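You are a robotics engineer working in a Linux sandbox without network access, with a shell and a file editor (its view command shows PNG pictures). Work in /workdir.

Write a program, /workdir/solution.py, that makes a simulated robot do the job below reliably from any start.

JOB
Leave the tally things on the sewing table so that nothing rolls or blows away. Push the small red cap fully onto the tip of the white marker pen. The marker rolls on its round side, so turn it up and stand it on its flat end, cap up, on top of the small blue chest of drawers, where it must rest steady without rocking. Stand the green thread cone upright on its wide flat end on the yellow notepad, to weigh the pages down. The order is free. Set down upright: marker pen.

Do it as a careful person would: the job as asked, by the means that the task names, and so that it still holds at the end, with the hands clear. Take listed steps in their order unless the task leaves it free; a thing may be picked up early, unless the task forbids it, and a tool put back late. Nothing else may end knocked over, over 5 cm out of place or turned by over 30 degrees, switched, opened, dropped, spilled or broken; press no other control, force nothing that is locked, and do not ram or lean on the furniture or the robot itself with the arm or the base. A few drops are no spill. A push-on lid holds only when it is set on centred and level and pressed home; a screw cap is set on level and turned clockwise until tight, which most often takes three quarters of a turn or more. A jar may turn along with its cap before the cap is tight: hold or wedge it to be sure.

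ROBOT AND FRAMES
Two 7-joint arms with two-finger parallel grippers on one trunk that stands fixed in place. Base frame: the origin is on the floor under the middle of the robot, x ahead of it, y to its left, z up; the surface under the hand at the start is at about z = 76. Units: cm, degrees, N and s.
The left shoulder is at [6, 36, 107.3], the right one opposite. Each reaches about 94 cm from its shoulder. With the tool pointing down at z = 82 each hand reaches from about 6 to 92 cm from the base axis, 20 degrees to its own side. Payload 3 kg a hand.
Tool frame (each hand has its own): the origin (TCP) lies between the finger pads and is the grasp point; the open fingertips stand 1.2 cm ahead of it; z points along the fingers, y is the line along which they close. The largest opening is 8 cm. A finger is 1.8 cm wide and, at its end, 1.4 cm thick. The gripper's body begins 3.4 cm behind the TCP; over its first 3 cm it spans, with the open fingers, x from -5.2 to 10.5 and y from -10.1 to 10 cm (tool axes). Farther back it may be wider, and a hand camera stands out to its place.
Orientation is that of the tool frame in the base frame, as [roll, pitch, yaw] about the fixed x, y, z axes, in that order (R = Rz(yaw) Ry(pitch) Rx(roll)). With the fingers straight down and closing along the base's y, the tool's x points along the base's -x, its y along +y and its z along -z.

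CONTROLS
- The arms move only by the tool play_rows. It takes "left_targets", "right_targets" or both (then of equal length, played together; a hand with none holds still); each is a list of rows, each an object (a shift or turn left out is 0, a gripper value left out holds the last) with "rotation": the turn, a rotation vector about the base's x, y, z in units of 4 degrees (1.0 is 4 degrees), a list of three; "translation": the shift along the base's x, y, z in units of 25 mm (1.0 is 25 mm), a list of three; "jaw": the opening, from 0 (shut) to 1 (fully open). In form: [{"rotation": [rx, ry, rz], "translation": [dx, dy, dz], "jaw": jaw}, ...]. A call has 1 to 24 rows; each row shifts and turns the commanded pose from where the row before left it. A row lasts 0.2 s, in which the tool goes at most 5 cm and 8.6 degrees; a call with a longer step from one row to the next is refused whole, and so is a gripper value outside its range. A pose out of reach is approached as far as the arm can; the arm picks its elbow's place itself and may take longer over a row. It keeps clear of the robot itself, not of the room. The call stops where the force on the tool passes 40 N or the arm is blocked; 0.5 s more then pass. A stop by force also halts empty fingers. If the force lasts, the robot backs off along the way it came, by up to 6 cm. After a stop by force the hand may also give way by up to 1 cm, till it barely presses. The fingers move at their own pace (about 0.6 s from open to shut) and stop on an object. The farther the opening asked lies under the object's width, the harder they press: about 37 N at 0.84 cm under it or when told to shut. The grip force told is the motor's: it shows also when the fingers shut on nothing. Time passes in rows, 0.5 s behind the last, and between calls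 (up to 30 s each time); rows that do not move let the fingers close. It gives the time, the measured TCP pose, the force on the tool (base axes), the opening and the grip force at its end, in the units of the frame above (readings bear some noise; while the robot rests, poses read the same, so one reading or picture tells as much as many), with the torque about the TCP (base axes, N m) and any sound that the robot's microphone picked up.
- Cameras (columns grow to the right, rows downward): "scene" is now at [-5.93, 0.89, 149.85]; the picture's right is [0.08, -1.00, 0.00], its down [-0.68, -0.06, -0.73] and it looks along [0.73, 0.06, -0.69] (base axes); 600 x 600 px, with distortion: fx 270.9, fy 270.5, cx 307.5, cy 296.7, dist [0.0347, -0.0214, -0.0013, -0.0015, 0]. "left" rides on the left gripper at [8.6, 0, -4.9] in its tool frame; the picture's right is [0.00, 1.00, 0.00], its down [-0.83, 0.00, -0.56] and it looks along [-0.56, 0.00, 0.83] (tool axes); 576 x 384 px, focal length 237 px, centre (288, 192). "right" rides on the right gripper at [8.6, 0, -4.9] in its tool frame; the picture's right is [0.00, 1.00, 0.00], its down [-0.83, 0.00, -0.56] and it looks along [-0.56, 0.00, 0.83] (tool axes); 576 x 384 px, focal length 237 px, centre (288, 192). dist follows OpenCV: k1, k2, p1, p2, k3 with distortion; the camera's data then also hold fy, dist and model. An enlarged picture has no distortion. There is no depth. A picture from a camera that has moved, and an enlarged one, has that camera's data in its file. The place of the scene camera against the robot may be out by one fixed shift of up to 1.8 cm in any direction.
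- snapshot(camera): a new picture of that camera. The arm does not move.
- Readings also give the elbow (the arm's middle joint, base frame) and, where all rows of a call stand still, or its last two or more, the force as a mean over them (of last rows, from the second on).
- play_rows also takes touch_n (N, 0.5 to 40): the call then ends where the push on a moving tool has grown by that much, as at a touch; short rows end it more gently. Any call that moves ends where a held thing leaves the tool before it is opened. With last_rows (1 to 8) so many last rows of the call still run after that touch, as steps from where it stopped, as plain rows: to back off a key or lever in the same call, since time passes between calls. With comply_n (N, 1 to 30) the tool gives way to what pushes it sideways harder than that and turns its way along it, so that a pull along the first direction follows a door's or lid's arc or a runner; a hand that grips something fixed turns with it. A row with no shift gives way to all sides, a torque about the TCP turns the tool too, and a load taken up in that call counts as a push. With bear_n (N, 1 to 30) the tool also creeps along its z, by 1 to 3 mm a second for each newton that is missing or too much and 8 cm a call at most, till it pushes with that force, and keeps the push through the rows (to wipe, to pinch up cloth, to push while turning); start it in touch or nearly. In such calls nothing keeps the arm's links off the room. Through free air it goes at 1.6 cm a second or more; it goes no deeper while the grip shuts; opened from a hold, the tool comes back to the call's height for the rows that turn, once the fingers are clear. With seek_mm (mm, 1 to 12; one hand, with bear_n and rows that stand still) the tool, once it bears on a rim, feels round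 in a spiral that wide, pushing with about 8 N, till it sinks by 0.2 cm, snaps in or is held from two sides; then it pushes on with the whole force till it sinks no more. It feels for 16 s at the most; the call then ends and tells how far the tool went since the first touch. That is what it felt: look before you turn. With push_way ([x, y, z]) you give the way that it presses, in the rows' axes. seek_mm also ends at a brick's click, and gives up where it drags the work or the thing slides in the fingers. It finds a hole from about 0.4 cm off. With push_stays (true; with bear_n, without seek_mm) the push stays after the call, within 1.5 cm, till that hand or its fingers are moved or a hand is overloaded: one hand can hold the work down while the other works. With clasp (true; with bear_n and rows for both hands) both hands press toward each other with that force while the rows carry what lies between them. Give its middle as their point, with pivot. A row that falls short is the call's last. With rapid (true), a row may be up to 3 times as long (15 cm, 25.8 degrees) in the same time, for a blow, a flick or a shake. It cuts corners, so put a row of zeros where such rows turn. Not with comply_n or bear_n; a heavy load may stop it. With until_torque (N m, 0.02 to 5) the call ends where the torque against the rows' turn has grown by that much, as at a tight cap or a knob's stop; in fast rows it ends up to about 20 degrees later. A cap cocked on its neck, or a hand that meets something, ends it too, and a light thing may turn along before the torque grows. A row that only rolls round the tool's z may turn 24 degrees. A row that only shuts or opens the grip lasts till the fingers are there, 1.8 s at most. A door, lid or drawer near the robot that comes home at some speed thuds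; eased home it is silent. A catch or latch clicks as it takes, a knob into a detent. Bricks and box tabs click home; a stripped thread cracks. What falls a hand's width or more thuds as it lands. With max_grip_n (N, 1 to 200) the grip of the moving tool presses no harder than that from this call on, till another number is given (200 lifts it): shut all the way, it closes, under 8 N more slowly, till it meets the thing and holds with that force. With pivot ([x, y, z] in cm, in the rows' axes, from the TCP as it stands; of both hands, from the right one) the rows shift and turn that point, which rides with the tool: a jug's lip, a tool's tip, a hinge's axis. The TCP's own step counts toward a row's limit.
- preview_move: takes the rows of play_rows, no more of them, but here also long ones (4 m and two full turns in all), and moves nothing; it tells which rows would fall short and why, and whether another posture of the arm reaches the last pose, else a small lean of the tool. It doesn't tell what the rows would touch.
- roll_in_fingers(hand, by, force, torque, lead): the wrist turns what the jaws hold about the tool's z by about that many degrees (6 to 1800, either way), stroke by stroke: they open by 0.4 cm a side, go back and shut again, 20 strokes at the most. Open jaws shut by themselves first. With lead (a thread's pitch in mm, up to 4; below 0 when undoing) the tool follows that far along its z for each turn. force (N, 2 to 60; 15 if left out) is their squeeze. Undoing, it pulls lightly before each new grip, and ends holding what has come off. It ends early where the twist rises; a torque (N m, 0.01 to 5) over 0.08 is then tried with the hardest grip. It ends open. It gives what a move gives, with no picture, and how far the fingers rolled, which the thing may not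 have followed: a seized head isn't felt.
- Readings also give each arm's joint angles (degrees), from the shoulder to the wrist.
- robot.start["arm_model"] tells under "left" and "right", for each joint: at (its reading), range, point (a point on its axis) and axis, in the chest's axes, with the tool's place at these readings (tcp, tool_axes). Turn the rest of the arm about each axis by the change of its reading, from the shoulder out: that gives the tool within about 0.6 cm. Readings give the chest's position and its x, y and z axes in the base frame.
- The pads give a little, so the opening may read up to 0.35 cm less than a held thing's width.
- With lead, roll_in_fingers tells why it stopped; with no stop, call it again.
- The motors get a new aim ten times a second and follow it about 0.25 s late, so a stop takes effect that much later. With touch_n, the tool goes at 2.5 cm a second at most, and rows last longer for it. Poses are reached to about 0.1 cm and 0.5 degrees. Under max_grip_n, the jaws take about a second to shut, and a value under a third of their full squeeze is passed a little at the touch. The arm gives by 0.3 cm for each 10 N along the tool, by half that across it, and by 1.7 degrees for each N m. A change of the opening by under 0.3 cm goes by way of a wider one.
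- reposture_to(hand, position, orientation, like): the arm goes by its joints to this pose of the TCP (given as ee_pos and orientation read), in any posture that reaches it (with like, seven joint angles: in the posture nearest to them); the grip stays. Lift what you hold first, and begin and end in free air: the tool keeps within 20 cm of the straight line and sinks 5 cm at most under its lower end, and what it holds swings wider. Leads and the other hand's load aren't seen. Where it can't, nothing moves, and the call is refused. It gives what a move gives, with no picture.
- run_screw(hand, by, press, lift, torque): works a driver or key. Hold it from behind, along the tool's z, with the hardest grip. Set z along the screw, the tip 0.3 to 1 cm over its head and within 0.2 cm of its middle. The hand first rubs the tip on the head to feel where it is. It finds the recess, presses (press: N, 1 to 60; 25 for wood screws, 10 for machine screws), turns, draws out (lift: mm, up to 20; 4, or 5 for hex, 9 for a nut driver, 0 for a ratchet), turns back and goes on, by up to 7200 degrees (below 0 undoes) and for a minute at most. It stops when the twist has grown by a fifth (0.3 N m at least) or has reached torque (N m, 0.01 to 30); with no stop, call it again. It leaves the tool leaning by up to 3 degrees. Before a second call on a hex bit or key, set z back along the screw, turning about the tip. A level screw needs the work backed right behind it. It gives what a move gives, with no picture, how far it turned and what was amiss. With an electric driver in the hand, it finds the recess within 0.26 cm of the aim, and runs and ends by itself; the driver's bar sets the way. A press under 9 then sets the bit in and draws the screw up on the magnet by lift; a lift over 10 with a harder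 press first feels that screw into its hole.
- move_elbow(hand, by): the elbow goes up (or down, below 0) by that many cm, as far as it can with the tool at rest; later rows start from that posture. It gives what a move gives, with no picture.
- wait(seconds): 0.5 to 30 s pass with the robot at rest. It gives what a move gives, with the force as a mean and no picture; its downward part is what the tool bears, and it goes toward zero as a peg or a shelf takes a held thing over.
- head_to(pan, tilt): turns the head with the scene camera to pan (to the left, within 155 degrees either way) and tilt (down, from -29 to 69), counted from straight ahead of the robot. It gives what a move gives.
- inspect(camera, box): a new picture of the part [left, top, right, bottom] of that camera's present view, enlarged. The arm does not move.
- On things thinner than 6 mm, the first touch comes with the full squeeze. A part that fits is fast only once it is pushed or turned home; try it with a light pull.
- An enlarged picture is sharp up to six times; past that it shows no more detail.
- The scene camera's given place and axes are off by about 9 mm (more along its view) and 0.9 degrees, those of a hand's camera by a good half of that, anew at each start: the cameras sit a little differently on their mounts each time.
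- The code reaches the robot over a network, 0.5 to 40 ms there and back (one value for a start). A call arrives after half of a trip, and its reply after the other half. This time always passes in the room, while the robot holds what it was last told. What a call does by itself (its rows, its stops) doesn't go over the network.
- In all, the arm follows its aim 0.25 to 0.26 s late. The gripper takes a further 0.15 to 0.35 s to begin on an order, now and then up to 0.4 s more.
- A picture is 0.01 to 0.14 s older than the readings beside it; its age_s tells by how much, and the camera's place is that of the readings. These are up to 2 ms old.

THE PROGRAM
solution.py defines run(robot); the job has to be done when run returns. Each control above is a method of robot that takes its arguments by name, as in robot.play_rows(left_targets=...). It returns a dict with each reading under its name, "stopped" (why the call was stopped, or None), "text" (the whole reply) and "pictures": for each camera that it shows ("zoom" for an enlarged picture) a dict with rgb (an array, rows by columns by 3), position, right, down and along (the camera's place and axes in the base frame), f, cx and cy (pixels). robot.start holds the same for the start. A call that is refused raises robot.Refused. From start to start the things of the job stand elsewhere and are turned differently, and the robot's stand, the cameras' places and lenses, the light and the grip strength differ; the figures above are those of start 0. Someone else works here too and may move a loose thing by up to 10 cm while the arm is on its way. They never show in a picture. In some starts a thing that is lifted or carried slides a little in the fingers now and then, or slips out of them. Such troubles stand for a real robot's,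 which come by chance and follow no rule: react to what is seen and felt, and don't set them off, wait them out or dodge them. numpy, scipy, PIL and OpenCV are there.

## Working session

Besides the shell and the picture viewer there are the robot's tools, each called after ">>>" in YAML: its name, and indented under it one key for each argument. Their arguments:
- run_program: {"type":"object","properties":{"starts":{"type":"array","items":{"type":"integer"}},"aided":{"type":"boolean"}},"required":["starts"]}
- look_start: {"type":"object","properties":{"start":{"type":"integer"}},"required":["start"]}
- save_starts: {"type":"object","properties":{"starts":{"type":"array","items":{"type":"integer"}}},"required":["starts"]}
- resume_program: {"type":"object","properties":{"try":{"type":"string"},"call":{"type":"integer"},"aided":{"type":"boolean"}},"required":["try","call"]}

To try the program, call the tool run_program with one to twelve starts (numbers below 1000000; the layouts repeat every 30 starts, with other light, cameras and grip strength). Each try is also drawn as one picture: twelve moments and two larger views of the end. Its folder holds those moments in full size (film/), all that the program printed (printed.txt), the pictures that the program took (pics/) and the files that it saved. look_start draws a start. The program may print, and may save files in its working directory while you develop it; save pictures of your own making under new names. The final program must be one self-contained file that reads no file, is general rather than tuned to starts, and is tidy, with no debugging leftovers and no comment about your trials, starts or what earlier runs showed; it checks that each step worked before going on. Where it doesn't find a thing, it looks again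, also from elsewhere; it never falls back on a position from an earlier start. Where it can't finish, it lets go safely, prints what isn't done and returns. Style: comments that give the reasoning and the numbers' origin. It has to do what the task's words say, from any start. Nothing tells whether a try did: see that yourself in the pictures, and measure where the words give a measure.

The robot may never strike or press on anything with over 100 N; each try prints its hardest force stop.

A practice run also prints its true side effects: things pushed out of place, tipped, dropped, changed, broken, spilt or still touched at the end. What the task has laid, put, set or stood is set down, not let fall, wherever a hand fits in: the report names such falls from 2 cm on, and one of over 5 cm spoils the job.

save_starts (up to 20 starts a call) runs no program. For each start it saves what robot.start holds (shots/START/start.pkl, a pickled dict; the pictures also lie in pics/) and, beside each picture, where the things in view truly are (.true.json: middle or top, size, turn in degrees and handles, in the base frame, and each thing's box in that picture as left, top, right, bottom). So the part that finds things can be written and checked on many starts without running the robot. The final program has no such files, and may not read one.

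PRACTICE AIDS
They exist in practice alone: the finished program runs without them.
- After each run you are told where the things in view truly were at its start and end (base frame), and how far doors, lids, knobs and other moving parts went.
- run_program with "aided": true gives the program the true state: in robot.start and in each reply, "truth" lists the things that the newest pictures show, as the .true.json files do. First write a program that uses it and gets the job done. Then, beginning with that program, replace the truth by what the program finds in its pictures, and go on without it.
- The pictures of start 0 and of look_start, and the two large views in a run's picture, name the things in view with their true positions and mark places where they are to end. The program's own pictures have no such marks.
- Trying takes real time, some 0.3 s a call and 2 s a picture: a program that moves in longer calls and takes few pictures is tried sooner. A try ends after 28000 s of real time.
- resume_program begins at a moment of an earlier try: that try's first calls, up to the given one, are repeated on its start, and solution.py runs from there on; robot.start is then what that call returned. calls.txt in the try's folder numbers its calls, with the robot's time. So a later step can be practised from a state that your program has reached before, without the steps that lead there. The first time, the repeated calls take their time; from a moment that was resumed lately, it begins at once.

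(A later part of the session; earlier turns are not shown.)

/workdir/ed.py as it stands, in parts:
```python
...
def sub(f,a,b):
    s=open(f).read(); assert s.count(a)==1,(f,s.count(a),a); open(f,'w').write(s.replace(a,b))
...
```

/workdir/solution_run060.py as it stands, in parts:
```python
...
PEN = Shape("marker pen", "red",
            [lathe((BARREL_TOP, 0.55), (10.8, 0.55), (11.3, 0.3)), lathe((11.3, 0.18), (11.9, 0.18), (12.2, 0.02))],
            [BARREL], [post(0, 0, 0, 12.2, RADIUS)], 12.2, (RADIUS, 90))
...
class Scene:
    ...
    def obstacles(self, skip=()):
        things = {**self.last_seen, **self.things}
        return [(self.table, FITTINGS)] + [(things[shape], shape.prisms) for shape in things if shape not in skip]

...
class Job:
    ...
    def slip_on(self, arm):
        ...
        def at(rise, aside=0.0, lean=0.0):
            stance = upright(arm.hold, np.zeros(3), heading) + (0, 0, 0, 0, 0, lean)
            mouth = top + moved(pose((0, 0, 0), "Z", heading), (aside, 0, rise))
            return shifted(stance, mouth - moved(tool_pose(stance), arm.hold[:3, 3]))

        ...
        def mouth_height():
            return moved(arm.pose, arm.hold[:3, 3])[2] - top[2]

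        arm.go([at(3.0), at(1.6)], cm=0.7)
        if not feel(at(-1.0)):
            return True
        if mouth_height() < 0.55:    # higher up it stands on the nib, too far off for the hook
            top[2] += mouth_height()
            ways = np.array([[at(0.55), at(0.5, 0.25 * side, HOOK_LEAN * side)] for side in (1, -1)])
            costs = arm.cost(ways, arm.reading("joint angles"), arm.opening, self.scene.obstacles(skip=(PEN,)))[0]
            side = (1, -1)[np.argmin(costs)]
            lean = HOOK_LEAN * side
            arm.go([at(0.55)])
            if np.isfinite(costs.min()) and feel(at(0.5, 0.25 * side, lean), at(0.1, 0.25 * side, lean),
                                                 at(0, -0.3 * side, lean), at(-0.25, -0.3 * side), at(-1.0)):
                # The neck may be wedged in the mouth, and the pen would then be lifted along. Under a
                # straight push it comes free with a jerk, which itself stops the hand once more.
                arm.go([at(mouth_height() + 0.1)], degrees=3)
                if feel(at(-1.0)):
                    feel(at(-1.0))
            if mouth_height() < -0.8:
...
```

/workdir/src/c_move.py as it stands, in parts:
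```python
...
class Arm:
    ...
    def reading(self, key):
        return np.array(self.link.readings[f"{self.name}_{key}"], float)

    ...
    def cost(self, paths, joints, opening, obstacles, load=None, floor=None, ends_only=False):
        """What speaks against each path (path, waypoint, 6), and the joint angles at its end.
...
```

```bash
cd /workdir; cat build.sh ed.py src/z_dev.py src/x_wedge.py; cat probe3.py; cat t_3060.py; ls
```

```text
#!/bin/bash
cd /workdir
if [ "$1" = final ]; then cat src/a_head.py src/b_see.py src/c_move.py src/d_job.py > solution.py
else cat src/a_head.py src/b_see.py src/c_move.py src/d_job.py src/z_dev.py $1 > solution.py; fi
python3 -c "import ast;ast.parse(open('solution.py').read())"
A,B,C,D,Z='src/a_head.py','src/b_see.py','src/c_move.py','src/d_job.py','src/z_dev.py'
def sub(f,a,b):
    s=open(f).read(); assert s.count(a)==1,(f,s.count(a),a); open(f,'w').write(s.replace(a,b))
def between(f,a,b,new):
    s=open(f).read(); i=s.index(a); j=s.index(b,i) if b else len(s); open(f,'w').write(s[:i]+new+s[j:])


# ======================= DEV HOOKS
import pickle, time, traceback
np.set_printoptions(precision=2, suppress=True, linewidth=200)
_N = {PEN: 'marker pen', CAP: 'marker cap', CHEST: 'small parts chest', CONE: 'green thread cone', PAD: 'tally pad', CAPPED: 'marker pen'}
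_LOG = []; _T = {}; _S = {'depth': 0, 'n': 0, 'link': None}
_F = []; _print = print
def dprint(*a): _F.append(' '.join(map(str, a)))
_P = set()
def print(*a, **k):
    dprint('>>', *a)
    if a not in _P: _P.add(a); _print(*a, **k)
_H = {}
def _slips(n, name, r):
    for arm in _S.get('arms', []):
        if not arm.load or name != 'play_rows' or arm.opening > 7:
            if not arm.load: _H.pop(arm.name, None)
            continue
        t = _T.get(_N[arm.load])
        if not t or t.get('when') != r.get('time'): continue
        now = (arm.load, local(arm.pose, t['centre']))
        old = _H.get(arm.name)
        if old and old[0] is now[0] and np.linalg.norm(old[1] - now[1]) > 0.3:
            dprint(f"      #{n} SLIP {arm.load.name} by {now[1] - old[1]} z {t['centre']} tilt {t['tilt']} open {arm.opening} F {arm.reading('grip_force')} t={r['time']}")
        _H[arm.name] = now
def _moves(n, r):
    for t in r.get('truth') or []:
        old = _T.get(t['name'])
        held = [_N[a.load] for a in _S.get('arms', []) if a.load] + ['marker cap'] * any(a.load is CAPPED for a in _S.get('arms', []))
        if old and t['name'] in _N.values() and t['name'] not in held and np.linalg.norm(np.subtract(old['centre'], t['centre'])) > 1:
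            dprint(f"      #{n} MOVED {t['name']} {old['centre']} {old.get('yaw')} -> {t['centre']} {t.get('yaw')} tilt {t.get('tilt')} t={r.get('time')}")
_init = Job.__init__
def _jinit(self, robot): _init(self, robot); _S['arms'] = self.arms
Job.__init__ = _jinit
_call = Link.call
def _tcall(self, name, **k):
    r = _call(self, name, **k); _S['n'] += 1; _S['link'] = self
    _moves(_S['n'], r)
    for t in r.get('truth') or []: _T[t['name']] = dict(t, when=r.get('time'))
    _slips(_S['n'], name, r)
    _LOG.append((name, k, r))
    if r.get('stopped') or 'heard' in r['text'] or 'out of reach' in r['text']:
        dprint('      #%d' % _S['n'], 'STOP', r.get('stopped'), [l for l in r['text'].split('\n') if 'heard' in l or 'out of reach' in l])
    return r
Link.call = _tcall
def _err(shape, M):
    t = _T.get(_N[shape])
    if M is None or t is None: return 'n/a'
    c = moved(M, UP * (6.1 if shape is CAPPED else shape.height / 2) + (np.array([.17, 0, 0]) if shape is CAP else 0))
    return f"err {c - t['centre']} tilt {np.degrees(np.arccos(np.clip(M[2,2],-1,1))):.1f}/{t['tilt']} at {t['centre']}"
def _wrap(cls, name, after=None):
    f = getattr(cls, name)
    def g(self, *a, **k):
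        t0 = time.process_time(); _S['depth'] += 1
        try: r = f(self, *a, **k)
        finally: _S['depth'] -= 1
        dprint('  ' * _S['depth'] + f"#{_S['n']} {name} {time.process_time() - t0:.1f}s", after(self, r, *a, **k) if after else '')
        return r
    setattr(cls, name, g)
def _hold(arm):
    H = arm.hold; a = H[:3, 2]; s = -H[:3, 3] @ a
    return f"along {s:.2f} off {moved(H, UP * s)} ang {np.degrees(np.arctan2(a[0], -a[2])):.1f} {np.degrees(np.arcsin(a[1])):.1f} clipy {H[1,0]:.2f} open {arm.opening}"
_wrap(Job, 'look', lambda s, r, arm, view=None: arm.name + ' ' + ' | '.join(f"{sh.name[:5]} {_err(sh, M).split(' tilt')[0]}{'' if stands(M) else 'L'}" for sh, M in s.scene.things.items()))
_wrap(Job, 'focus', lambda s, r, arm, shape, p=None: f"{shape.name} {r} {_err(shape, s.scene.things.get(shape))}")
_wrap(Job, 'check_hold', lambda s, r, arm, p=None: f"{arm.load.name} {_hold(arm)} {_err(arm.load, arm.pose @ arm.hold)}")
_wrap(Job, 'plan', lambda s, r, arm, shape, o, st: f"{arm.name} {shape.name} {[tuple(np.round(g[[3,5]]).astype(int).tolist()) for g in r[0]]} {np.round(r[1])}")
_wrap(Job, 'slip_on', lambda s, r, arm: f"{r} pen {_T.get('marker pen',{}).get('centre')} {_T.get('marker pen',{}).get('tilt')} cap {_T.get('marker cap',{}).get('centre')}")
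_wrap(Arm, 'travel', lambda s, r, *a, **k: f"{s.name} #{r} {s.aim} q {np.round(s.reading('joint angles')).astype(int)} t={s.link.readings['time']}")
for _n in ('take', 'set_down', 'press_home', 'peer', 'recover', 'give_up_load', 'lay_anew', 'make_way'): _wrap(Job, _n)
_run = run
def run(robot):
    for t in robot.start.get('truth') or []: _T[t['name']] = t
    try: _run(robot)
    except Exception: traceback.print_exc(file=__import__('sys').stdout)
    finally:
        pickle.dump((robot.start, _LOG), open('log.pkl', 'wb')); open('dev.txt', 'w').write('\n'.join(_F) + '\n')
        _print('\n'.join([l.strip()[:110] for l in _F if 'SLIP' in l or 'MOVED' in l][:4]))

# fault injection: lose sight of the pen once, and cut the hook short once
_I = set()
Job.cone_step = lambda self: True
_fo = Job.focus
def _ifocus(self, arm, shape, picture=None):
    if shape is PEN and arm.load is CAP and 'f' not in _I:
        _I.add('f'); self.scene.forget(PEN); _print('INJECT pen lost'); return False
    return _fo(self, arm, shape, picture)
Job.focus = _ifocus
_pl = Arm.play
def _iplay(self, stances, *a, **k):
    if len(stances) == 5 and k.get('touch_n') == 3 and 'h' not in _I:
        _I.add('h'); _print('INJECT hook cut short')
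        _pl(self, [*stances[:3], stances[2] + 0.3 * (stances[3] - stances[2])], *a, **k); return 'stop'
    return _pl(self, stances, *a, **k)
Arm.play = _iplay
import numpy as np
from scipy.spatial.transform import Rotation as R
def run(robot):
    def show(t, r):
        th = {x['name']: x for x in robot.snapshot(camera='left').get('truth') or []}
        print(t, r['left_ee_pos'], r['left_orientation'], r['left_force'], r.get('left_mean force'), r.get('stopped') and 'STOP', 'snap' in r['text'], [(n[7:], th[n]['centre'], th[n].get('tilt')) for n in ('marker pen', 'marker cap') if n in th])
        return r
    r = show('start', robot.start)
    R0 = R.from_euler('xyz', [179.6, -29.9, 30.1], degrees=True); R1 = R.from_euler('xyz', r['left_orientation'], degrees=True)
    mouth = R1.apply(R0.inv().apply([0, 0, -2.58]))
    turn = (R0 * R1.inv()).as_rotvec(degrees=True)
    show('straight', robot.play_rows(left_targets=[{'rotation': (turn / 6 / 4).tolist(), 'translation': [.19 / 15, .19 / 15, .1 / 15]}] * 6, pivot=mouth.tolist(), touch_n=3))
    for f, n in ((3, 7), (3, 12)):
        show('down', robot.play_rows(left_targets=[{'translation': [0, 0, -.06]}] * n, touch_n=f))
    show('press', robot.play_rows(left_targets=[{}] * 24, bear_n=22, push_way=[0, 0, -1]))
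from t_plan import *
import glob
np.set_printoptions(precision=1,suppress=True,linewidth=200)
st=pickle.load(open(glob.glob('runs/*_start3060/state.pkl')[0],'rb'))
j=setup(0); arm=j.arms[0]; j.link.readings.update({k:v for k,v in st.items() if k[:5] in('left_','right')})
j.scene.things[CONE]=pose((76.7,-27.5,76.8)); del j.scene.things[CAP]
arm.aim=stance_of(arm.pose,0); print(arm.aim,arm.reading('joint angles'))
mouth=arm.aim[:3]-UP*2.5; hm=local(arm.pose,mouth); obs=j.scene.obstacles(skip=(PEN,))
for lean in (0,22,15,8,-8,-15,-22):
    s=arm.aim+(0,0,0,0,0,lean); s=shifted(s,mouth+UP*.5-moved(tool_pose(s),hm))
    steps=subdivide(np.array([[arm.aim,s]]),1.2,7); q,miss,fa=arm.chain.follow(arm.reading('joint angles')[None],steps)
    print(lean,'hand',arm.room(moved(tool_pose(s),HAND_BALLS[:,:3]),HAND_BALLS[:,3],obs,76).round(1),'fore',arm.room(fa[0,-1],FOREARM_BALLS[:,2],obs,76).round(1),q[0,-1],miss.max().round(2))
ba.py
build.sh
cal.py
chs.py
data
dbg.py
drops.pkl
e25.py
e26.py
e27.py
e28.py
e29.py
e30.py
e31.py
e32.py
e33.py
e34.py
e35.py
e36.py
ed.py
exp_mouth.py
ikt.py
lg.sh
lib0.py
mk_drops.py
mont.py
ov_brush.py
ov_mach.py
ov_stand.py
over.py
pc.py
pics
pm.py
probe.py
probe2.py
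probe3.py
pv.py
rp.py
runs
setA
setB
setC
setD
shots
show.py
solution.py
solution_run036.py
solution_run039.py
solution_run043.py
solution_run048.py
solution_run053.py
solution_run060.py
src
src_bak1
src_bak10
src_bak11
src_bak12
src_bak13
src_bak14
src_bak2
src_bak3
src_bak4
src_bak5
src_bak6
src_bak7
src_bak8
src_bak9
st_cap.py
st_cap2.py
start0
stats.py
t1.py
t_1005.py
t_14.py
t_14b.py
t_3037.py
t_3037b.py
t_3044.py
t_3052.py
t_3060.py
t_a.py
t_any.py
t_arm.py
t_brush.py
t_brush2.py
t_c.py
t_cap80.py
t_chest.py
t_drop.py
t_drop2.py
t_drop3.py
t_drop4.py
t_end.py
t_end2.py
t_far.py
t_first.py
t_geo.py
t_graze.py
t_h87.py
t_held.py
t_heval.py
t_hold.py
t_hset.py
t_lean.py
t_mask.py
t_moved.py
t_off.py
t_one.py
t_ov.py
t_plan.py
t_press.py
t_press2.py
t_rec.py
t_reg.py
t_see.py
t_slipout.py
t_spot.py
t_start.py
t_stat.py
t_table.py
t_touch.py
tab.py
th.sh
tr.py
tri.py
```

```bash
cd /workdir; cat > e37.py <<'EOF'
from ed import *
sub(D, '''            ways = np.array([[at(0.55), at(0.5, 0.25 * side, HOOK_LEAN * side)] for side in (1, -1)])
            costs = arm.cost(ways, arm.reading("joint angles"), arm.opening, self.scene.obstacles(skip=(PEN,)))[0]
            side = (1, -1)[np.argmin(costs)]
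            lean = HOOK_LEAN * side
''', '''            leans = np.outer((1, 0.75, 0.5), (HOOK_LEAN, -HOOK_LEAN)).ravel()       # less only where room is short
            ways = np.array([[at(0.55), at(0.5, 0.25 * np.sign(lean), lean)] for lean in leans])
            costs = arm.cost(ways, arm.reading("joint angles"), arm.opening, self.scene.obstacles(skip=(PEN,)))[0]
            lean = leans[np.argmin(costs - 10 * np.abs(leans))]
            side = np.sign(lean)
''')
EOF
python3 e37.py
cat > src/x_lean.py <<'EOF'

# test: force a small lean
Job.cone_step = lambda self: True
HOOK_LEAN = 11.0
EOF
./build.sh src/x_lean.py; sed -n 225,300p src/c_move.py; cat lg.sh
```

```text
    def cost(self, paths, joints, opening, obstacles, load=None, floor=None, ends_only=False):
        """What speaks against each path (path, waypoint, 6), and the joint angles at its end.

        The cost is infinite where a path is out of reach or blocked. load is a held (shape, hold).
        With a floor given the hand is at work there, and only the fingers may come down to it.
        ends_only is for looking ahead, where the way between two stances is chosen later.
        """
        steps = subdivide(paths, *((8, 18) if ends_only else (2, 8) if floor else (1.2, 7)))
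        checked = slice(-1, None) if ends_only else slice(None)
        tips = finger_balls(opening)
        if load:
            shape, hold = load
            radius = shape.prisms[0].radius
            axis = np.outer(np.linspace(radius, shape.height - radius, 7), UP)
            tips = np.vstack([tips, np.c_[moved(hold, axis), np.full(7, radius)]])
        turns, places = np.swapaxes(tool_turns(steps[:, checked]), -1, -2), steps[:, checked, None, :3]
        room = np.minimum(self.room(HAND_BALLS[:, :3] @ turns + places, HAND_BALLS[:, 3], obstacles, floor or TABLE_Z),
                          self.room(tips[:, :3] @ turns + places, tips[:, 3], obstacles, 0 if floor else TABLE_Z))
        costs, joints = np.full(len(paths), np.inf), np.broadcast_to(joints, (len(paths), 7)).copy()
        free = np.flatnonzero(room.min(1) > self.LEAST_ROOM)
        if len(free):
            angles, misses, forearms = self.chain.follow(joints[free], steps[free])
            room = np.minimum(room[free], self.room(forearms[:, checked], FOREARM_BALLS[:, 2], obstacles, TABLE_Z))
            margin = np.minimum(angles - self.chain.limits[:, 0], self.chain.limits[:, 1] - angles).min(2)
            # The arm loses a way to move when it is stretched (elbow under 27 degrees) or the wrist is straight.
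            margin = np.minimum(margin, angles[..., 3] - 27)
            straight = np.exp(-(angles[..., 5] / 10) ** 2)
            crowding = 30 * np.exp(-np.abs(room) / 1.2) + (30 * np.exp(-np.abs(margin) / 8) + 6 * straight)[:, checked]
            swing = np.abs(np.diff(angles, axis=1, prepend=joints[free, None])).max(2).sum(1)
            # A hand that catches a corner in passing drags the thing along, so sideways moves should leave
            # 1.5 cm or more. Each degree of turn swings the hand's ends by 0.17 cm.
            moves = np.diff(steps[free], axis=1, prepend=paths[free, :1]) * (1, 1, 0, 0.17, 0.17, 0.17)
            grazing = 0 if floor else 100 * (np.exp(-np.abs(room) / 0.35) * np.linalg.norm(moves, axis=2)).sum(1)
            allowed = (room.min(1) > self.LEAST_ROOM) & (margin.min(1) > self.LEAST_MARGIN) & (misses.max(1) < 0.5)
            costs[free] = np.where(allowed, crowding.max(1) + crowding.mean(1) + grazing + swing / 40, np.inf)
            joints[free] = angles[:, -1]
        return costs, joints

    def route(self, goal, opening):
        """The best way to a stance: straight, or up, across (perhaps nearer the robot) and down."""
        start, (inward, leftward) = self.aim, self.scene.table[:3, :2].T
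        paths = [np.linspace(start, goal, 5)]
        for rise in (0, 4, 9, 15, 23):
            up, down = start.copy(), goal.copy()
            up[2] = down[2] = max(start[2], goal[2]) + rise
            for nearer, turned in product((0, 12, 24), (0.5, 0, 1)):
                between = shifted((up + down) / 2, -nearer * inward)
                between[3:] = up[3:] + turned * (down - up)[3:]
                paths.append([start, up, between, down, goal])
        if self.load and goal[2] > start[2] + 6:    # a load may also stay low until it is well over the table
            for share, x, y in product((0.3, 0.6), (0, 4, 8), (0, -4, 4)):
                low = shifted(start + share * (goal - start), x * inward + y * leftward)
                high = low.copy()
                low[2], high[2] = start[2], goal[2]
                paths.append([start, low, high, (high + goal) / 2, goal])
        paths, load = np.array(paths), self.load and (self.load, self.hold)
        legs = np.linalg.norm(np.diff(paths[..., :3], axis=1), axis=2)
        costs = legs.sum(1) / 12
        if load:    # a thing that slips out bounces about a third as far as it fell, and should stay on the table
            points = np.linspace(paths[:, :-1, :3], paths[:, 1:, :3], 7)
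            scatter = np.maximum(points[..., 2] - TABLE_Z, 1) / 3
            risk = np.exp(-np.maximum(self.scene.from_edge(points), 0) / scatter) + scatter / 30
            costs += 2 * (risk.mean(0) * legs).sum(1)
        costs += self.cost(paths, self.reading("joint angles"), opening, self.scene.obstacles(), load)[0]
        return paths[costs.argmin(), 1:] if np.isfinite(costs).any() else None

    # Moving

    def send(self, rows, **options):
        return self.link.call("play_rows", **{self.name + "_targets": rows}, **options)

    def play(self, stances, opening=None, cm=3.0, degrees=7.0, give=0.15, **options):
        """Go through stances on straight lines; returns why the robot stopped early, or None.

        A load counts as having slid when the opening changes by more than give.
#!/bin/bash
# lg.sh RUN START : condensed log
f=$(ls -d runs/$(printf %03d $1)_start$2)
( [ -f $f/dev.txt ] && cat $f/dev.txt || cat $f/printed.txt ) | grep -v 'binding strip' | grep -v '^  File\|^    [a-z~^]\|^ *[~^]' | sed 's/the force on the tool changed by as much as was asked; the commanded pose now lies on the row.s line, as far along as the tool got/TOUCH/; s/ err//g; s/  */ /g; s/ 0\. \]/]/g' | cut -c1-${3:-200}
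```

```bash
cd /workdir; diff src/d_job.py src_bak14/d_job.py; tail -5 solution.py; ls runs | tail -3
```

```text
557,558c557
<             leans = np.outer((1, 0.75, 0.5), (HOOK_LEAN, -HOOK_LEAN)).ravel()       # less only where room is short
<             ways = np.array([[at(0.55), at(0.5, 0.25 * np.sign(lean), lean)] for lean in leans])
---
>             ways = np.array([[at(0.55), at(0.5, 0.25 * side, HOOK_LEAN * side)] for side in (1, -1)])
560,561c559,560
<             lean = leans[np.argmin(costs - 10 * np.abs(leans))]
<             side = np.sign(lean)
---
>             side = (1, -1)[np.argmin(costs)]
>             lean = HOOK_LEAN * side
        _print('\n'.join([l.strip()[:110] for l in _F if 'SLIP' in l or 'MOVED' in l][:4]))

# test: force a small lean
Job.cone_step = lambda self: True
HOOK_LEAN = 11.0
060_start3069
060_start3070
061_start3060
```

>>> run_program:
  starts: [1,2,3,5,7,9]
  aided: true

```text
start 1: the program ran to its end; ended at 140 s after 95 calls; force stops 0; side effects: none; picture: runs/062_start1/film.png
truly, at the start (base frame, cm): marker pen middle [61.9, 30.9, 76.9], turned 124.0 degrees; small parts chest middle [78.5, 12.6, 82.1], turned 126.0 degrees; green thread cone middle [55.0, -27.3, 82.0], turned -87.0 degrees; tally pad middle [81.7, -22.1, 76.4], turned -177.0 degrees; marker cap middle [58.0, 19.8, 78.3], turned 180.0 degrees; handwheel middle [88.3, 19.5, 96.2], turned to 0.0 degrees (shut 0.0, open 360.0); upper parts drawer middle [78.1, 13.2, 83.7], slid to 0.0 (shut 0.0, open 11.0); red thread cone middle [73.5, -4.0, 89.0], turned 180.0 degrees; lower parts drawer middle [78.1, 13.2, 77.9], slid to 0.0 (shut 0.0, open 11.0); bobbin winder latch middle [93.3, 16.9, 102.0], turned to -35.0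 degrees (shut -35.0, open 10.0); stitch length dial middle [96.5, 25.6, 92.8], turned to -15.0 degrees (shut -105.0, open 105.0); reverse lever middle [96.3, 26.0, 86.8], turned to -0.0 degrees (shut 0.0, open 25.0)
truly, at the end (base frame, cm): marker pen middle [78.1, 13.4, 94.3], turned -89.0 degrees; small parts chest middle [78.5, 12.6, 82.1], turned 126.0 degrees; green thread cone middle [55.0, -27.3, 82.0], turned -87.0 degrees; tally pad middle [81.7, -22.1, 76.4], turned -177.0 degrees; marker cap middle [78.3, 13.3, 99.3], turned -128.0 degrees; handwheel middle [88.3, 19.5, 96.2], turned to 0.0 degrees (shut 0.0, open 360.0); upper parts drawer middle [78.1, 13.2, 83.7], slid to 0.0 (shut 0.0, open 11.0); red thread cone middle [73.5, -4.0, 89.0], turned 180.0 degrees; bobbin winder latch middle [93.3, 16.9, 102.0], turned to -35.0 degrees (shut -35.0, open 10.0); lower parts drawer middle [78.1, 13.2, 77.9], slid to 0.0 (shut 0.0, open 11.0); stitch length dial middle [96.5, 25.6, 92.8], turned to -15.0 degrees (shut -105.0, open 105.0); reverse lever middle [96.3, 26.0, 86.8], turned to -0.0 degrees (shut 0.0, open 25.0)
truly, parts that move: handwheel turns from 0 (shut) to 360 (open) degrees: 0 at the start, 0 to 0 on the way, 0 at the end; upper parts drawer slides from 0 (shut) to 110 (open) mm: 0 at the start, 0 to 0 on the way, 0 at the end; lower parts drawer slides from 0 (shut) to 110 (open) mm: 0 at the start, 0 to 0 on the way, 0 at the end; bobbin winder latch turns from -35 (shut) to 10 (open) degrees: -35 at the start, -35 to -35 on the way, -35 at the end; stitch length dial turns from -105 (shut) to 105 (open) degrees: -15 at the start, -15 to -15 on the way, -15 at the end; reverse lever turns from 0 (shut) to 25 (open) degrees: -0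 at the start, -0 to -0 on the way, -0 at the end; speed dial turns from -90 (shut) to 90 (open) degrees: 0 at the start, 0 to 0 on the way, 0 at the end; bobbin winder spindle turns from 0 (shut) to 360 (open) degrees: 0 at the start, 0 to 0 on the way, 0 at the end
Done.

start 2: the program ran to its end; ended at 208 s after 121 calls; force stops 0; side effects: none; picture: runs/062_start2/film.png
truly, at the start (base frame, cm): marker pen middle [66.9, 25.9, 76.9], turned 124.0 degrees; small parts chest middle [83.1, 5.2, 82.1], turned -179.0 degrees; green thread cone middle [62.7, -40.8, 82.0], turned -163.0 degrees; tally pad middle [94.3, -33.2, 76.4], turned -175.0 degrees; marker cap middle [63.0, 14.8, 78.3], turned 180.0 degrees; red thread cone middle [78.5, -9.0, 89.0], turned 180.0 degrees; upper parts drawer middle [82.4, 5.2, 83.7], slid to 0.0 (shut 0.0, open 11.0)
truly, at the end (base frame, cm): marker pen middle [81.5, 4.9, 94.3], turned 2.0 degrees; small parts chest middle [83.1, 5.2, 82.1], turned -179.0 degrees; green thread cone middle [62.7, -40.8, 82.0], turned -163.0 degrees; tally pad middle [94.3, -33.2, 76.4], turned -175.0 degrees; marker cap middle [81.6, 4.8, 99.3], turned -143.0 degrees; red thread cone middle [78.5, -9.0, 89.0], turned 180.0 degrees
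truly, parts that move: upper parts drawer slides from 0 (shut) to 110 (open) mm: 0 at the start, 0 to 0 on the way, 0 at the end; lower parts drawer slides from 0 (shut) to 110 (open) mm: 0 at the start, 0 to 0 on the way, 0 at the end; handwheel turns from 0 (shut) to 360 (open) degrees: 0 at the start, 0 to 0 on the way, 0 at the end; reverse lever turns from 0 (shut) to 25 (open) degrees: -0 at the start, -0 to -0 on the way, -0 at the end; stitch length dial turns from -105 (shut) to 105 (open) degrees: -15 at the start, -15 to -15 on the way, -15 at the end; bobbin winder latch turns from -35 (shut) to 10 (open) degrees: -35 at the start, -35 to -35 on the way, -35 at the end; needle lamp switch turns from -40 (shut) to 40 (open) degrees: -40 at the start, -40 to -40 on the way, -40 at the end; speed dial turns from -90 (shut) to 90 (open) degrees: 0 at the start, 0 to 0 on the way, 0 at the end
Setback: the marker pen has been moved.
Setback: no hand can take the marker pen where it has to go.
Done.
#6 MOVED marker pen [66.9, 25.9, 76.9] 124.0 -> [67.9, 25.3, 76.9] -53.0 tilt 90 t=13.6
#8 MOVED marker pen [68.7, 25.0, 76.9] 129.0 -> [76.6, 21.1, 76.9] -12.0 tilt 90 t=16.9
#62 SLIP marker pen by [0.12 0.06 0.41] z [77.7, 21.9, 84.1] tilt 4 open 1.62 F 35.5 t=118.3

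start 3: the program ran to its end; ended at 128 s after 87 calls; force stops 0; side effects: none; picture: runs/062_start3/film.png
truly, at the start (base frame, cm): marker pen middle [61.9, 35.9, 76.9], turned 124.0 degrees; small parts chest middle [79.4, 24.6, 82.1], turned 80.0 degrees; green thread cone middle [59.2, -25.9, 82.0], turned 170.0 degrees; tally pad middle [78.5, -18.4, 76.4], turned 13.0 degrees; marker cap middle [58.0, 24.8, 78.3], turned 180.0 degrees; red thread cone middle [73.5, 1.0, 89.0], turned 180.0 degrees; upper parts drawer middle [79.5, 25.3, 83.7], slid to 0.0 (shut 0.0, open 11.0); handwheel middle [88.3, 24.5, 96.2], turned to 0.0 degrees (shut 0.0, open 360.0)
truly, at the end (base frame, cm): marker pen middle [79.5, 24.3, 94.3], turned -104.0 degrees; small parts chest middle [79.4, 24.6, 82.1], turned 80.0 degrees; green thread cone middle [59.2, -25.9, 82.0], turned 170.0 degrees; tally pad middle [78.5, -18.4, 76.4], turned 13.0 degrees; red thread cone middle [73.5, 1.0, 89.0], turned 180.0 degrees; marker cap middle [79.7, 24.3, 99.3], turned -112.0 degrees; upper parts drawer middle [79.5, 25.3, 83.7], slid to 0.0 (shut 0.0, open 11.0); handwheel middle [88.3, 24.5, 96.2], turned to 0.0 degrees (shut 0.0, open 360.0)
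truly, parts that move: upper parts drawer slides from 0 (shut) to 110 (open) mm: 0 at the start, 0 to 0 on the way, 0 at the end; handwheel turns from 0 (shut) to 360 (open) degrees: 0 at the start, 0 to 0 on the way, 0 at the end; reverse lever turns from 0 (shut) to 25 (open) degrees: -0 at the start, -0 to -0 on the way, -0 at the end; speed dial turns from -90 (shut) to 90 (open) degrees: 0 at the start, 0 to 0 on the way, 0 at the end; stitch length dial turns from -105 (shut) to 105 (open) degrees: -15 at the start, -15 to -15 on the way, -15 at the end; bobbin winder latch turns from -35 (shut) to 10 (open) degrees: -35 at the start, -35 to -35 on the way, -35 at the end; bobbin winder spindle turns from 0 (shut) to 360 (open) degrees: 0 at the start, 0 to 0 on the way, 0 at the end; lower parts drawer slides from 0 (shut) to 110 (open) mm: 0 at the start, 0 to 0 on the way, 0 at the end
Done.
#48 SLIP cap by [-0.34 -0.    1.27] z [62.9, 30.0, 92.7] tilt 1 open 1.62 F 27.2 t=73.2

start 5: the program ran to its end; ended at 137 s after 95 calls; force stops 0; side effects: none; picture: runs/062_start5/film.png
truly, at the start (base frame, cm): marker pen middle [61.8, 25.9, 76.9], turned 124.0 degrees; small parts chest middle [70.5, 8.1, 82.1], turned -1.0 degrees; green thread cone middle [60.0, -22.6, 82.0], turned -90.0 degrees; tally pad middle [85.7, -32.7, 76.4], turned 71.0 degrees; marker cap middle [58.0, 14.8, 78.3], turned -180.0 degrees; red thread cone middle [73.5, -9.0, 89.0], turned -180.0 degrees; handwheel middle [88.3, 14.5, 96.2], turned to 0.0 degrees (shut 0.0, open 360.0); bobbin winder latch middle [93.3, 11.9, 102.0], turned to -35.0 degrees (shut -35.0, open 10.0); stitch length dial middle [96.5, 20.7, 92.8], turned to -15.0 degrees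 (shut -105.0, open 105.0); reverse lever middle [96.2, 21.1, 86.8], turned to -0.0 degrees (shut 0.0, open 25.0)
truly, at the end (base frame, cm): marker pen middle [70.5, 7.9, 94.3], turned -108.0 degrees; small parts chest middle [70.5, 8.1, 82.1], turned -1.0 degrees; green thread cone middle [60.0, -22.6, 82.0], turned -90.0 degrees; tally pad middle [85.7, -32.7, 76.4], turned 71.0 degrees; marker cap middle [70.4, 7.8, 99.3], turned 156.0 degrees; red thread cone middle [73.5, -9.0, 89.0], turned -180.0 degrees; handwheel middle [88.3, 14.5, 96.2], turned to 0.0 degrees (shut 0.0, open 360.0); bobbin winder latch middle [93.3, 11.9, 102.0], turned to -35.0 degrees (shut -35.0, open 10.0); stitch length dial middle [96.5, 20.7, 92.8], turned to -15.0 degrees (shut -105.0, open 105.0)
truly, parts that move: handwheel turns from 0 (shut) to 360 (open) degrees: 0 at the start, 0 to 0 on the way, 0 at the end; bobbin winder latch turns from -35 (shut) to 10 (open) degrees: -35 at the start, -35 to -35 on the way, -35 at the end; stitch length dial turns from -105 (shut) to 105 (open) degrees: -15 at the start, -15 to -15 on the way, -15 at the end; reverse lever turns from 0 (shut) to 25 (open) degrees: -0 at the start, -0 to -0 on the way, -0 at the end; upper parts drawer slides from 0 (shut) to 110 (open) mm: 0 at the start, 0 to 0 on the way, 0 at the end
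Done.

start 7: the program ran to its end; ended at 126 s after 87 calls; force stops 0; side effects: none; picture: runs/062_start7/film.png
truly, at the start (base frame, cm): marker pen middle [61.8, 25.9, 76.9], turned 124.0 degrees; small parts chest middle [80.4, 26.8, 82.1], turned -19.0 degrees; green thread cone middle [55.3, -21.8, 82.0], turned -85.0 degrees; tally pad middle [77.4, -36.1, 76.4], turned 98.0 degrees; red thread cone middle [73.5, -9.0, 89.0], turned -180.0 degrees; handwheel middle [88.3, 14.5, 96.2], turned to 0.0 degrees (shut 0.0, open 360.0); speed dial middle [93.9, 18.6, 103.7], turned to 0.0 degrees (shut -90.0, open 90.0); bobbin winder latch middle [93.3, 11.9, 102.0], turned to -35.0 degrees (shut -35.0, open 10.0); marker cap middle [58.0, 14.8, 78.3], turned -180.0 degrees; bobbin winder spindle middle [96.5, 12.4, 101.4], turned to 0.0 degrees (shut 0.0, open 360.0); stitch length dial middle [96.5, 20.7, 92.8], turned to -15.0 degrees (shut -105.0, open 105.0); reverse lever middle [96.2, 21.1, 86.8], turned to -0.0 degrees (shut 0.0, open 25.0)
truly, at the end (base frame, cm): marker pen middle [80.7, 26.7, 94.3], turned -62.0 degrees; small parts chest middle [80.4, 26.8, 82.1], turned -19.0 degrees; green thread cone middle [55.3, -21.8, 82.0], turned -85.0 degrees; tally pad middle [77.4, -36.1, 76.4], turned 98.0 degrees; marker cap middle [80.6, 26.8, 99.3], turned 69.0 degrees; red thread cone middle [73.5, -9.0, 89.0], turned -180.0 degrees; handwheel middle [88.3, 14.5, 96.2], turned to 0.0 degrees (shut 0.0, open 360.0); speed dial middle [93.9, 18.6, 103.7], turned to 0.0 degrees (shut -90.0, open 90.0); bobbin winder latch middle [93.3, 11.9, 102.0], turned to -35.0 degrees (shut -35.0, open 10.0); bobbin winder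 spindle middle [96.5, 12.4, 101.4], turned to 0.0 degrees (shut 0.0, open 360.0); stitch length dial middle [96.5, 20.7, 92.8], turned to -15.0 degrees (shut -105.0, open 105.0)
truly, parts that move: handwheel turns from 0 (shut) to 360 (open) degrees: 0 at the start, 0 to 0 on the way, 0 at the end; speed dial turns from -90 (shut) to 90 (open) degrees: 0 at the start, 0 to 0 on the way, 0 at the end; bobbin winder latch turns from -35 (shut) to 10 (open) degrees: -35 at the start, -35 to -35 on the way, -35 at the end; bobbin winder spindle turns from 0 (shut) to 360 (open) degrees: 0 at the start, 0 to 0 on the way, 0 at the end; stitch length dial turns from -105 (shut) to 105 (open) degrees: -15 at the start, -15 to -15 on the way, -15 at the end; reverse lever turns from 0 (shut) to 25 (open) degrees: -0 at the start, -0 to -0 on the way, -0 at the end; upper parts drawer slides from 0 (shut) to 110 (open) mm: 0 at the start, 0 to 0 on the way, 0 at the end; lower parts drawer slides from 0 (shut) to 110 (open) mm: 0 at the start, 0 to 0 on the way, 0 at the end
Done.

start 9: the program ran to its end; ended at 171 s after 113 calls; force stops 0; side effects: none; picture: runs/062_start9/film.png
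truly, at the start (base frame, cm): marker pen middle [66.9, 30.9, 76.9], turned 124.0 degrees; small parts chest middle [85.0, 15.0, 82.1], turned -16.0 degrees; green thread cone middle [63.2, -25.9, 82.0], turned 117.0 degrees; tally pad middle [84.0, -24.2, 76.4], turned 16.0 degrees; marker cap middle [63.0, 19.8, 78.3], turned 180.0 degrees; red thread cone middle [78.5, -4.0, 89.0], turned 180.0 degrees
truly, at the end (base frame, cm): marker pen middle [85.4, 14.8, 94.3], turned 144.0 degrees; small parts chest middle [85.0, 15.0, 82.1], turned -16.0 degrees; green thread cone middle [63.2, -25.9, 82.0], turned 117.0 degrees; tally pad middle [84.0, -24.2, 76.4], turned 16.0 degrees; red thread cone middle [78.5, -4.0, 89.0], turned 180.0 degrees; marker cap middle [85.6, 14.7, 99.3], turned -105.0 degrees
truly, parts that move: handwheel turns from 0 (shut) to 360 (open) degrees: 0 at the start, 0 to 0 on the way, 0 at the end; reverse lever turns from 0 (shut) to 25 (open) degrees: -0 at the start, -0 to -0 on the way, -0 at the end; stitch length dial turns from -105 (shut) to 105 (open) degrees: -15 at the start, -15 to -15 on the way, -15 at the end; bobbin winder latch turns from -35 (shut) to 10 (open) degrees: -35 at the start, -35 to -35 on the way, -35 at the end; power switch turns from -40 (shut) to 40 (open) degrees: 40 at the start, 40 to 40 on the way, 40 at the end; speed dial turns from -90 (shut) to 90 (open) degrees: 0 at the start, 0 to 0 on the way, 0 at the end
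Setback: the marker pen has been moved.
Done.
#8 MOVED marker pen [66.9, 30.9, 76.9] 124.0 -> [74.7, 29.8, 76.9] 50.0 tilt 90 t=17.0
```

```bash
cd /workdir; for s in 1 2 3 5 7 9; do echo == $s; ./lg.sh 62 $s 130 | grep -B5 -A3 slip_on | grep -v 'look\|check_hold\|travel'; done; ./build.sh
```

```text
== 1
#52 focus 0.1s marker pen True [ 0.07 -0.02] tilt 0.0/0 at [68.1, 29.4, 82.1]
 #54 STOP stopped in row 15 (left hand): TOUCH []
 #56 STOP stopped in row 16 (left hand): TOUCH []
 #60 STOP stopped in row 4 (left hand): TOUCH []
 #61 STOP stopped in row 2 (left hand): TOUCH []
#62 slip_on 0.0s False pen [68.2, 29.4, 82.1] 0 cap [68.1, 29.2, 92.7]
#67 focus 0.2s marker pen True [-0.02 -0.04] tilt 0.0/0 at [68.2, 29.4, 82.1]
 #69 STOP stopped in row 14 (left hand): TOUCH []
#71 slip_on 0.0s True pen [68.1, 29.4, 82.1] 0 cap [68.2, 29.3, 88.8]
 #72 STOP stopped in row 13 (left hand): TOUCH []
 #73 STOP None ['heard: snap']
#74 press_home 0.0s 
== 2
#92 focus 0.1s marker pen True [0.01 0.01] tilt 0.0/0 at [77.7, 22.3, 82.1]
 #94 STOP stopped in row 14 (left hand): TOUCH []
#97 slip_on 0.0s True pen [77.7, 22.1, 82.1] 1 cap [77.7, 22.0, 88.7]
 #98 STOP stopped in row 13 (left hand): TOUCH []
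 #99 STOP None ['heard: snap']
#100 press_home 0.0s 
== 3
#55 focus 0.1s marker pen True [-0.11 -0.09] tilt 0.0/0 at [65.3, 34.2, 82.1]
 #57 STOP stopped in row 15 (left hand): TOUCH []
 #59 STOP stopped in row 18 (left hand): TOUCH []
 #63 STOP stopped in row 7 (left hand): TOUCH []
#64 slip_on 0.0s True pen [65.3, 34.2, 82.1] 1 cap [65.2, 34.1, 88.8]
 #65 STOP stopped in row 12 (left hand): TOUCH []
 #66 STOP None ['heard: snap']
#67 press_home 0.0s 
== 5
#53 focus 0.1s marker pen True [ 0.06 -0.1] tilt 0.0/0 at [70.5, 24.1, 82.1]
 #55 STOP stopped in row 14 (left hand): TOUCH []
 #57 STOP stopped in row 17 (left hand): TOUCH []
 #60 STOP stopped in row 3 (left hand): TOUCH []
 #61 STOP stopped in row 3 (left hand): TOUCH []
#62 slip_on 0.0s False pen [70.5, 24.1, 82.1] 0 cap [70.3, 23.8, 92.5]
#67 focus 0.2s marker pen True [ 0.06 -0.1] tilt 0.0/0 at [70.5, 24.1, 82.1]
 #69 STOP stopped in row 14 (left hand): TOUCH []
#71 slip_on 0.0s True pen [70.6, 24.2, 82.1] 1 cap [70.5, 24.0, 88.7]
 #72 STOP stopped in row 12 (left hand): TOUCH []
 #73 STOP None ['heard: snap']
#74 press_home 0.0s 
== 7
#58 focus 0.1s marker pen True [0. 0.05] tilt 0.0/0 at [74.8, 11.5, 82.1]
 #60 STOP stopped in row 13 (left hand): TOUCH []
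#62 slip_on 0.0s True pen [74.8, 11.5, 82.1] 1 cap [74.5, 11.4, 88.6]
 #63 STOP stopped in row 12 (left hand): TOUCH []
 #64 STOP None ['heard: snap']
#65 press_home 0.0s 
== 9
#71 focus 0.2s marker pen True [-0.12 0.06] tilt 0.0/0 at [73.1, 28.9, 82.1]
 #73 STOP stopped in row 15 (left hand): TOUCH []
 #75 STOP stopped in row 17 (left hand): TOUCH []
 #78 STOP stopped in row 3 (left hand): TOUCH []
 #79 STOP stopped in row 3 (left hand): TOUCH []
#80 slip_on 0.0s False pen [73.1, 28.9, 82.1] 0 cap [73.1, 28.8, 92.6]
#85 focus 0.1s marker pen True [-0.1 0.11] tilt 0.0/0 at [73.1, 28.9, 82.1]
 #87 STOP stopped in row 15 (left hand): TOUCH []
#89 slip_on 0.0s True pen [73.0, 29.0, 82.1] 1 cap [73.1, 28.9, 88.6]
 #90 STOP stopped in row 12 (left hand): TOUCH []
 #91 STOP None ['heard: snap']
#92 press_home 0.0s 
```

>>> run_program:
  starts: [3060]
  aided: true

```text
start 3060: the program ran to its end; ended at 187 s after 136 calls; force stops 0; side effects: none; picture: runs/063_start3060/film.png
truly, at the start (base frame, cm): marker pen middle [61.9, 25.9, 76.9], turned 124.0 degrees; small parts chest middle [79.3, 28.1, 82.1], turned -99.0 degrees; green thread cone middle [54.9, -26.2, 82.0], turned -90.0 degrees; tally pad middle [77.0, -28.2, 76.4], turned 179.0 degrees; red thread cone middle [73.5, -9.0, 89.0], turned 180.0 degrees; marker cap middle [58.0, 14.8, 78.3], turned 180.0 degrees; upper parts drawer middle [79.2, 27.3, 83.7], slid to 0.0 (shut 0.0, open 11.0); spare presser foot middle [75.8, 26.6, 78.1], turned -99.0 degrees; lower parts drawer middle [79.2, 27.3, 77.9], slid to 0.0 (shut 0.0, open 11.0); handwheel middle [88.3, 14.5, 96.2], turned to 0.0 degrees (shut 0.0, open 360.0)
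truly, at the end (base frame, cm): marker pen middle [80.2, 28.2, 94.3], turned -94.0 degrees; small parts chest middle [79.3, 28.1, 82.1], turned -99.0 degrees; green thread cone middle [76.8, -27.5, 82.8], turned -150.0 degrees; tally pad middle [77.0, -28.2, 76.4], turned 179.0 degrees; red thread cone middle [73.5, -9.0, 89.0], turned 180.0 degrees; marker cap middle [80.0, 28.2, 99.3], turned 90.0 degrees; upper parts drawer middle [79.2, 27.3, 83.7], slid to 0.0 (shut 0.0, open 11.0); lower parts drawer middle [79.2, 27.3, 77.9], slid to 0.0 (shut 0.0, open 11.0); handwheel middle [88.3, 14.5, 96.2], turned to 0.0 degrees (shut 0.0, open 360.0)
truly, parts that move: upper parts drawer slides from 0 (shut) to 110 (open) mm: 0 at the start, 0 to 0 on the way, 0 at the end; lower parts drawer slides from 0 (shut) to 110 (open) mm: 0 at the start, 0 to 0 on the way, 0 at the end; handwheel turns from 0 (shut) to 360 (open) degrees: 0 at the start, 0 to 0 on the way, 0 at the end; bobbin winder latch turns from -35 (shut) to 10 (open) degrees: -35 at the start, -35 to -35 on the way, -35 at the end; reverse lever turns from 0 (shut) to 25 (open) degrees: -0 at the start, -0 to -0 on the way, -0 at the end; speed dial turns from -90 (shut) to 90 (open) degrees: 0 at the start, 0 to 0 on the way, 0 at the end; stitch length dial turns from -105 (shut) to 105 (open) degrees: -15 at the start, -15 to -15 on the way, -15 at the end
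Done.
#112 SLIP cap by [ 0.26  0.06 -1.01] z [76.3, 6.9, 87.1] tilt 1 open 1.74 F 20.0 t=153.1
```

```bash
cd /workdir; ./lg.sh 63 3060 170 | grep -B8 -A8 slip_on | grep -v 'look'; tail -3 solution.py
```

```text
#95 check_hold 0.1s cap along 2.45 off [-0.04 -0.01 -0.01] ang 14.7 0.2 clipy -0.09 open 1.74 [-0.03 0.01 0.01] tilt 0.1/0 at [57.9, 14.9, 80.9]
#101 travel 0.8s left #0 [ 76.34 7.11 94. -120. 0.25 14.7 ] q [ 8 50 28 68 -38 69 -78] t=130.3
#102 check_hold 0.4s cap along 2.44 off [-0.03 -0.01 -0.01] ang 14.8 0.4 clipy -0.14 open 1.74 [-0.04 0.1 0.01] tilt 0.3/0 at [76.3, 6.8, 93.9]
#103 travel 0.7s left #0 [ 76.11 6.7 92.69 -120. 0.36 14.82] q [ 8 50 27 69 -39 68 -78] t=132.6
#105 check_hold 0.3s cap along 2.46 off [-0.05 -0.02 -0.01] ang 14.9 0.5 clipy -0.15 open 1.74 [0. 0.1 0.06] tilt 0.2/0 at [76.0, 6.3, 92.6]
#105 focus 0.2s marker pen True [0.02 0.1] tilt 0.0/0 at [76.2, 7.0, 82.1]
 #107 STOP stopped in row 14 (left hand): TOUCH []
#110 slip_on 0.0s True pen [76.3, 7.1, 82.1] 1 cap [76.1, 6.9, 88.8]
 #111 STOP stopped in row 12 (left hand): TOUCH []
 #112 SLIP cap by [ 0.26 0.06 -1.01] z [76.3, 6.9, 87.1] tilt 1 open 1.74 F 20.0 t=153.1
 #112 STOP None ['heard: snap']
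#113 press_home 0.0s 
#115 check_hold 0.5s capped marker along 10.31 off [-0.1 -0. -0.03] ang 18.0 0.6 clipy -0.15 open 1.74 [-0.1 -0.2 -0.07] tilt 3.4/0 at [76.2, 7.1, 85.2]
 #124 travel 1.1s left #0 [ 79.79 28.25 101.01 -180. 0.62 17.99] q [ -29 36 43 92 -35 46 -154] t=167.3
 #125 check_hold 0.7s capped marker along 10.29 off [-0.09 -0.01 -0.03] ang 17.8 0.6 clipy -0.14 open 1.74 [-0.16 0.05 -0.13] tilt 0.4/3 at [79.8, 28.2, 96.9]
    finally:
        pickle.dump((robot.start, _LOG), open('log.pkl', 'wb')); open('dev.txt', 'w').write('\n'.join(_F) + '\n')
        _print('\n'.join([l.strip()[:110] for l in _F if 'SLIP' in l or 'MOVED' in l][:4]))
```

```bash
cd /workdir; ./build.sh final; cp -r src src_bak15; cp solution.py solution_run064.py; awk 'length>120' solution.py | wc -l; grep -n -i 'DEV\b\|INJECT\|truth\|pickle\|open(' solution.py; python3 -m pyflakes solution.py 2>&1 | head
```

```text
0
python3.13: No module named pyflakes
```

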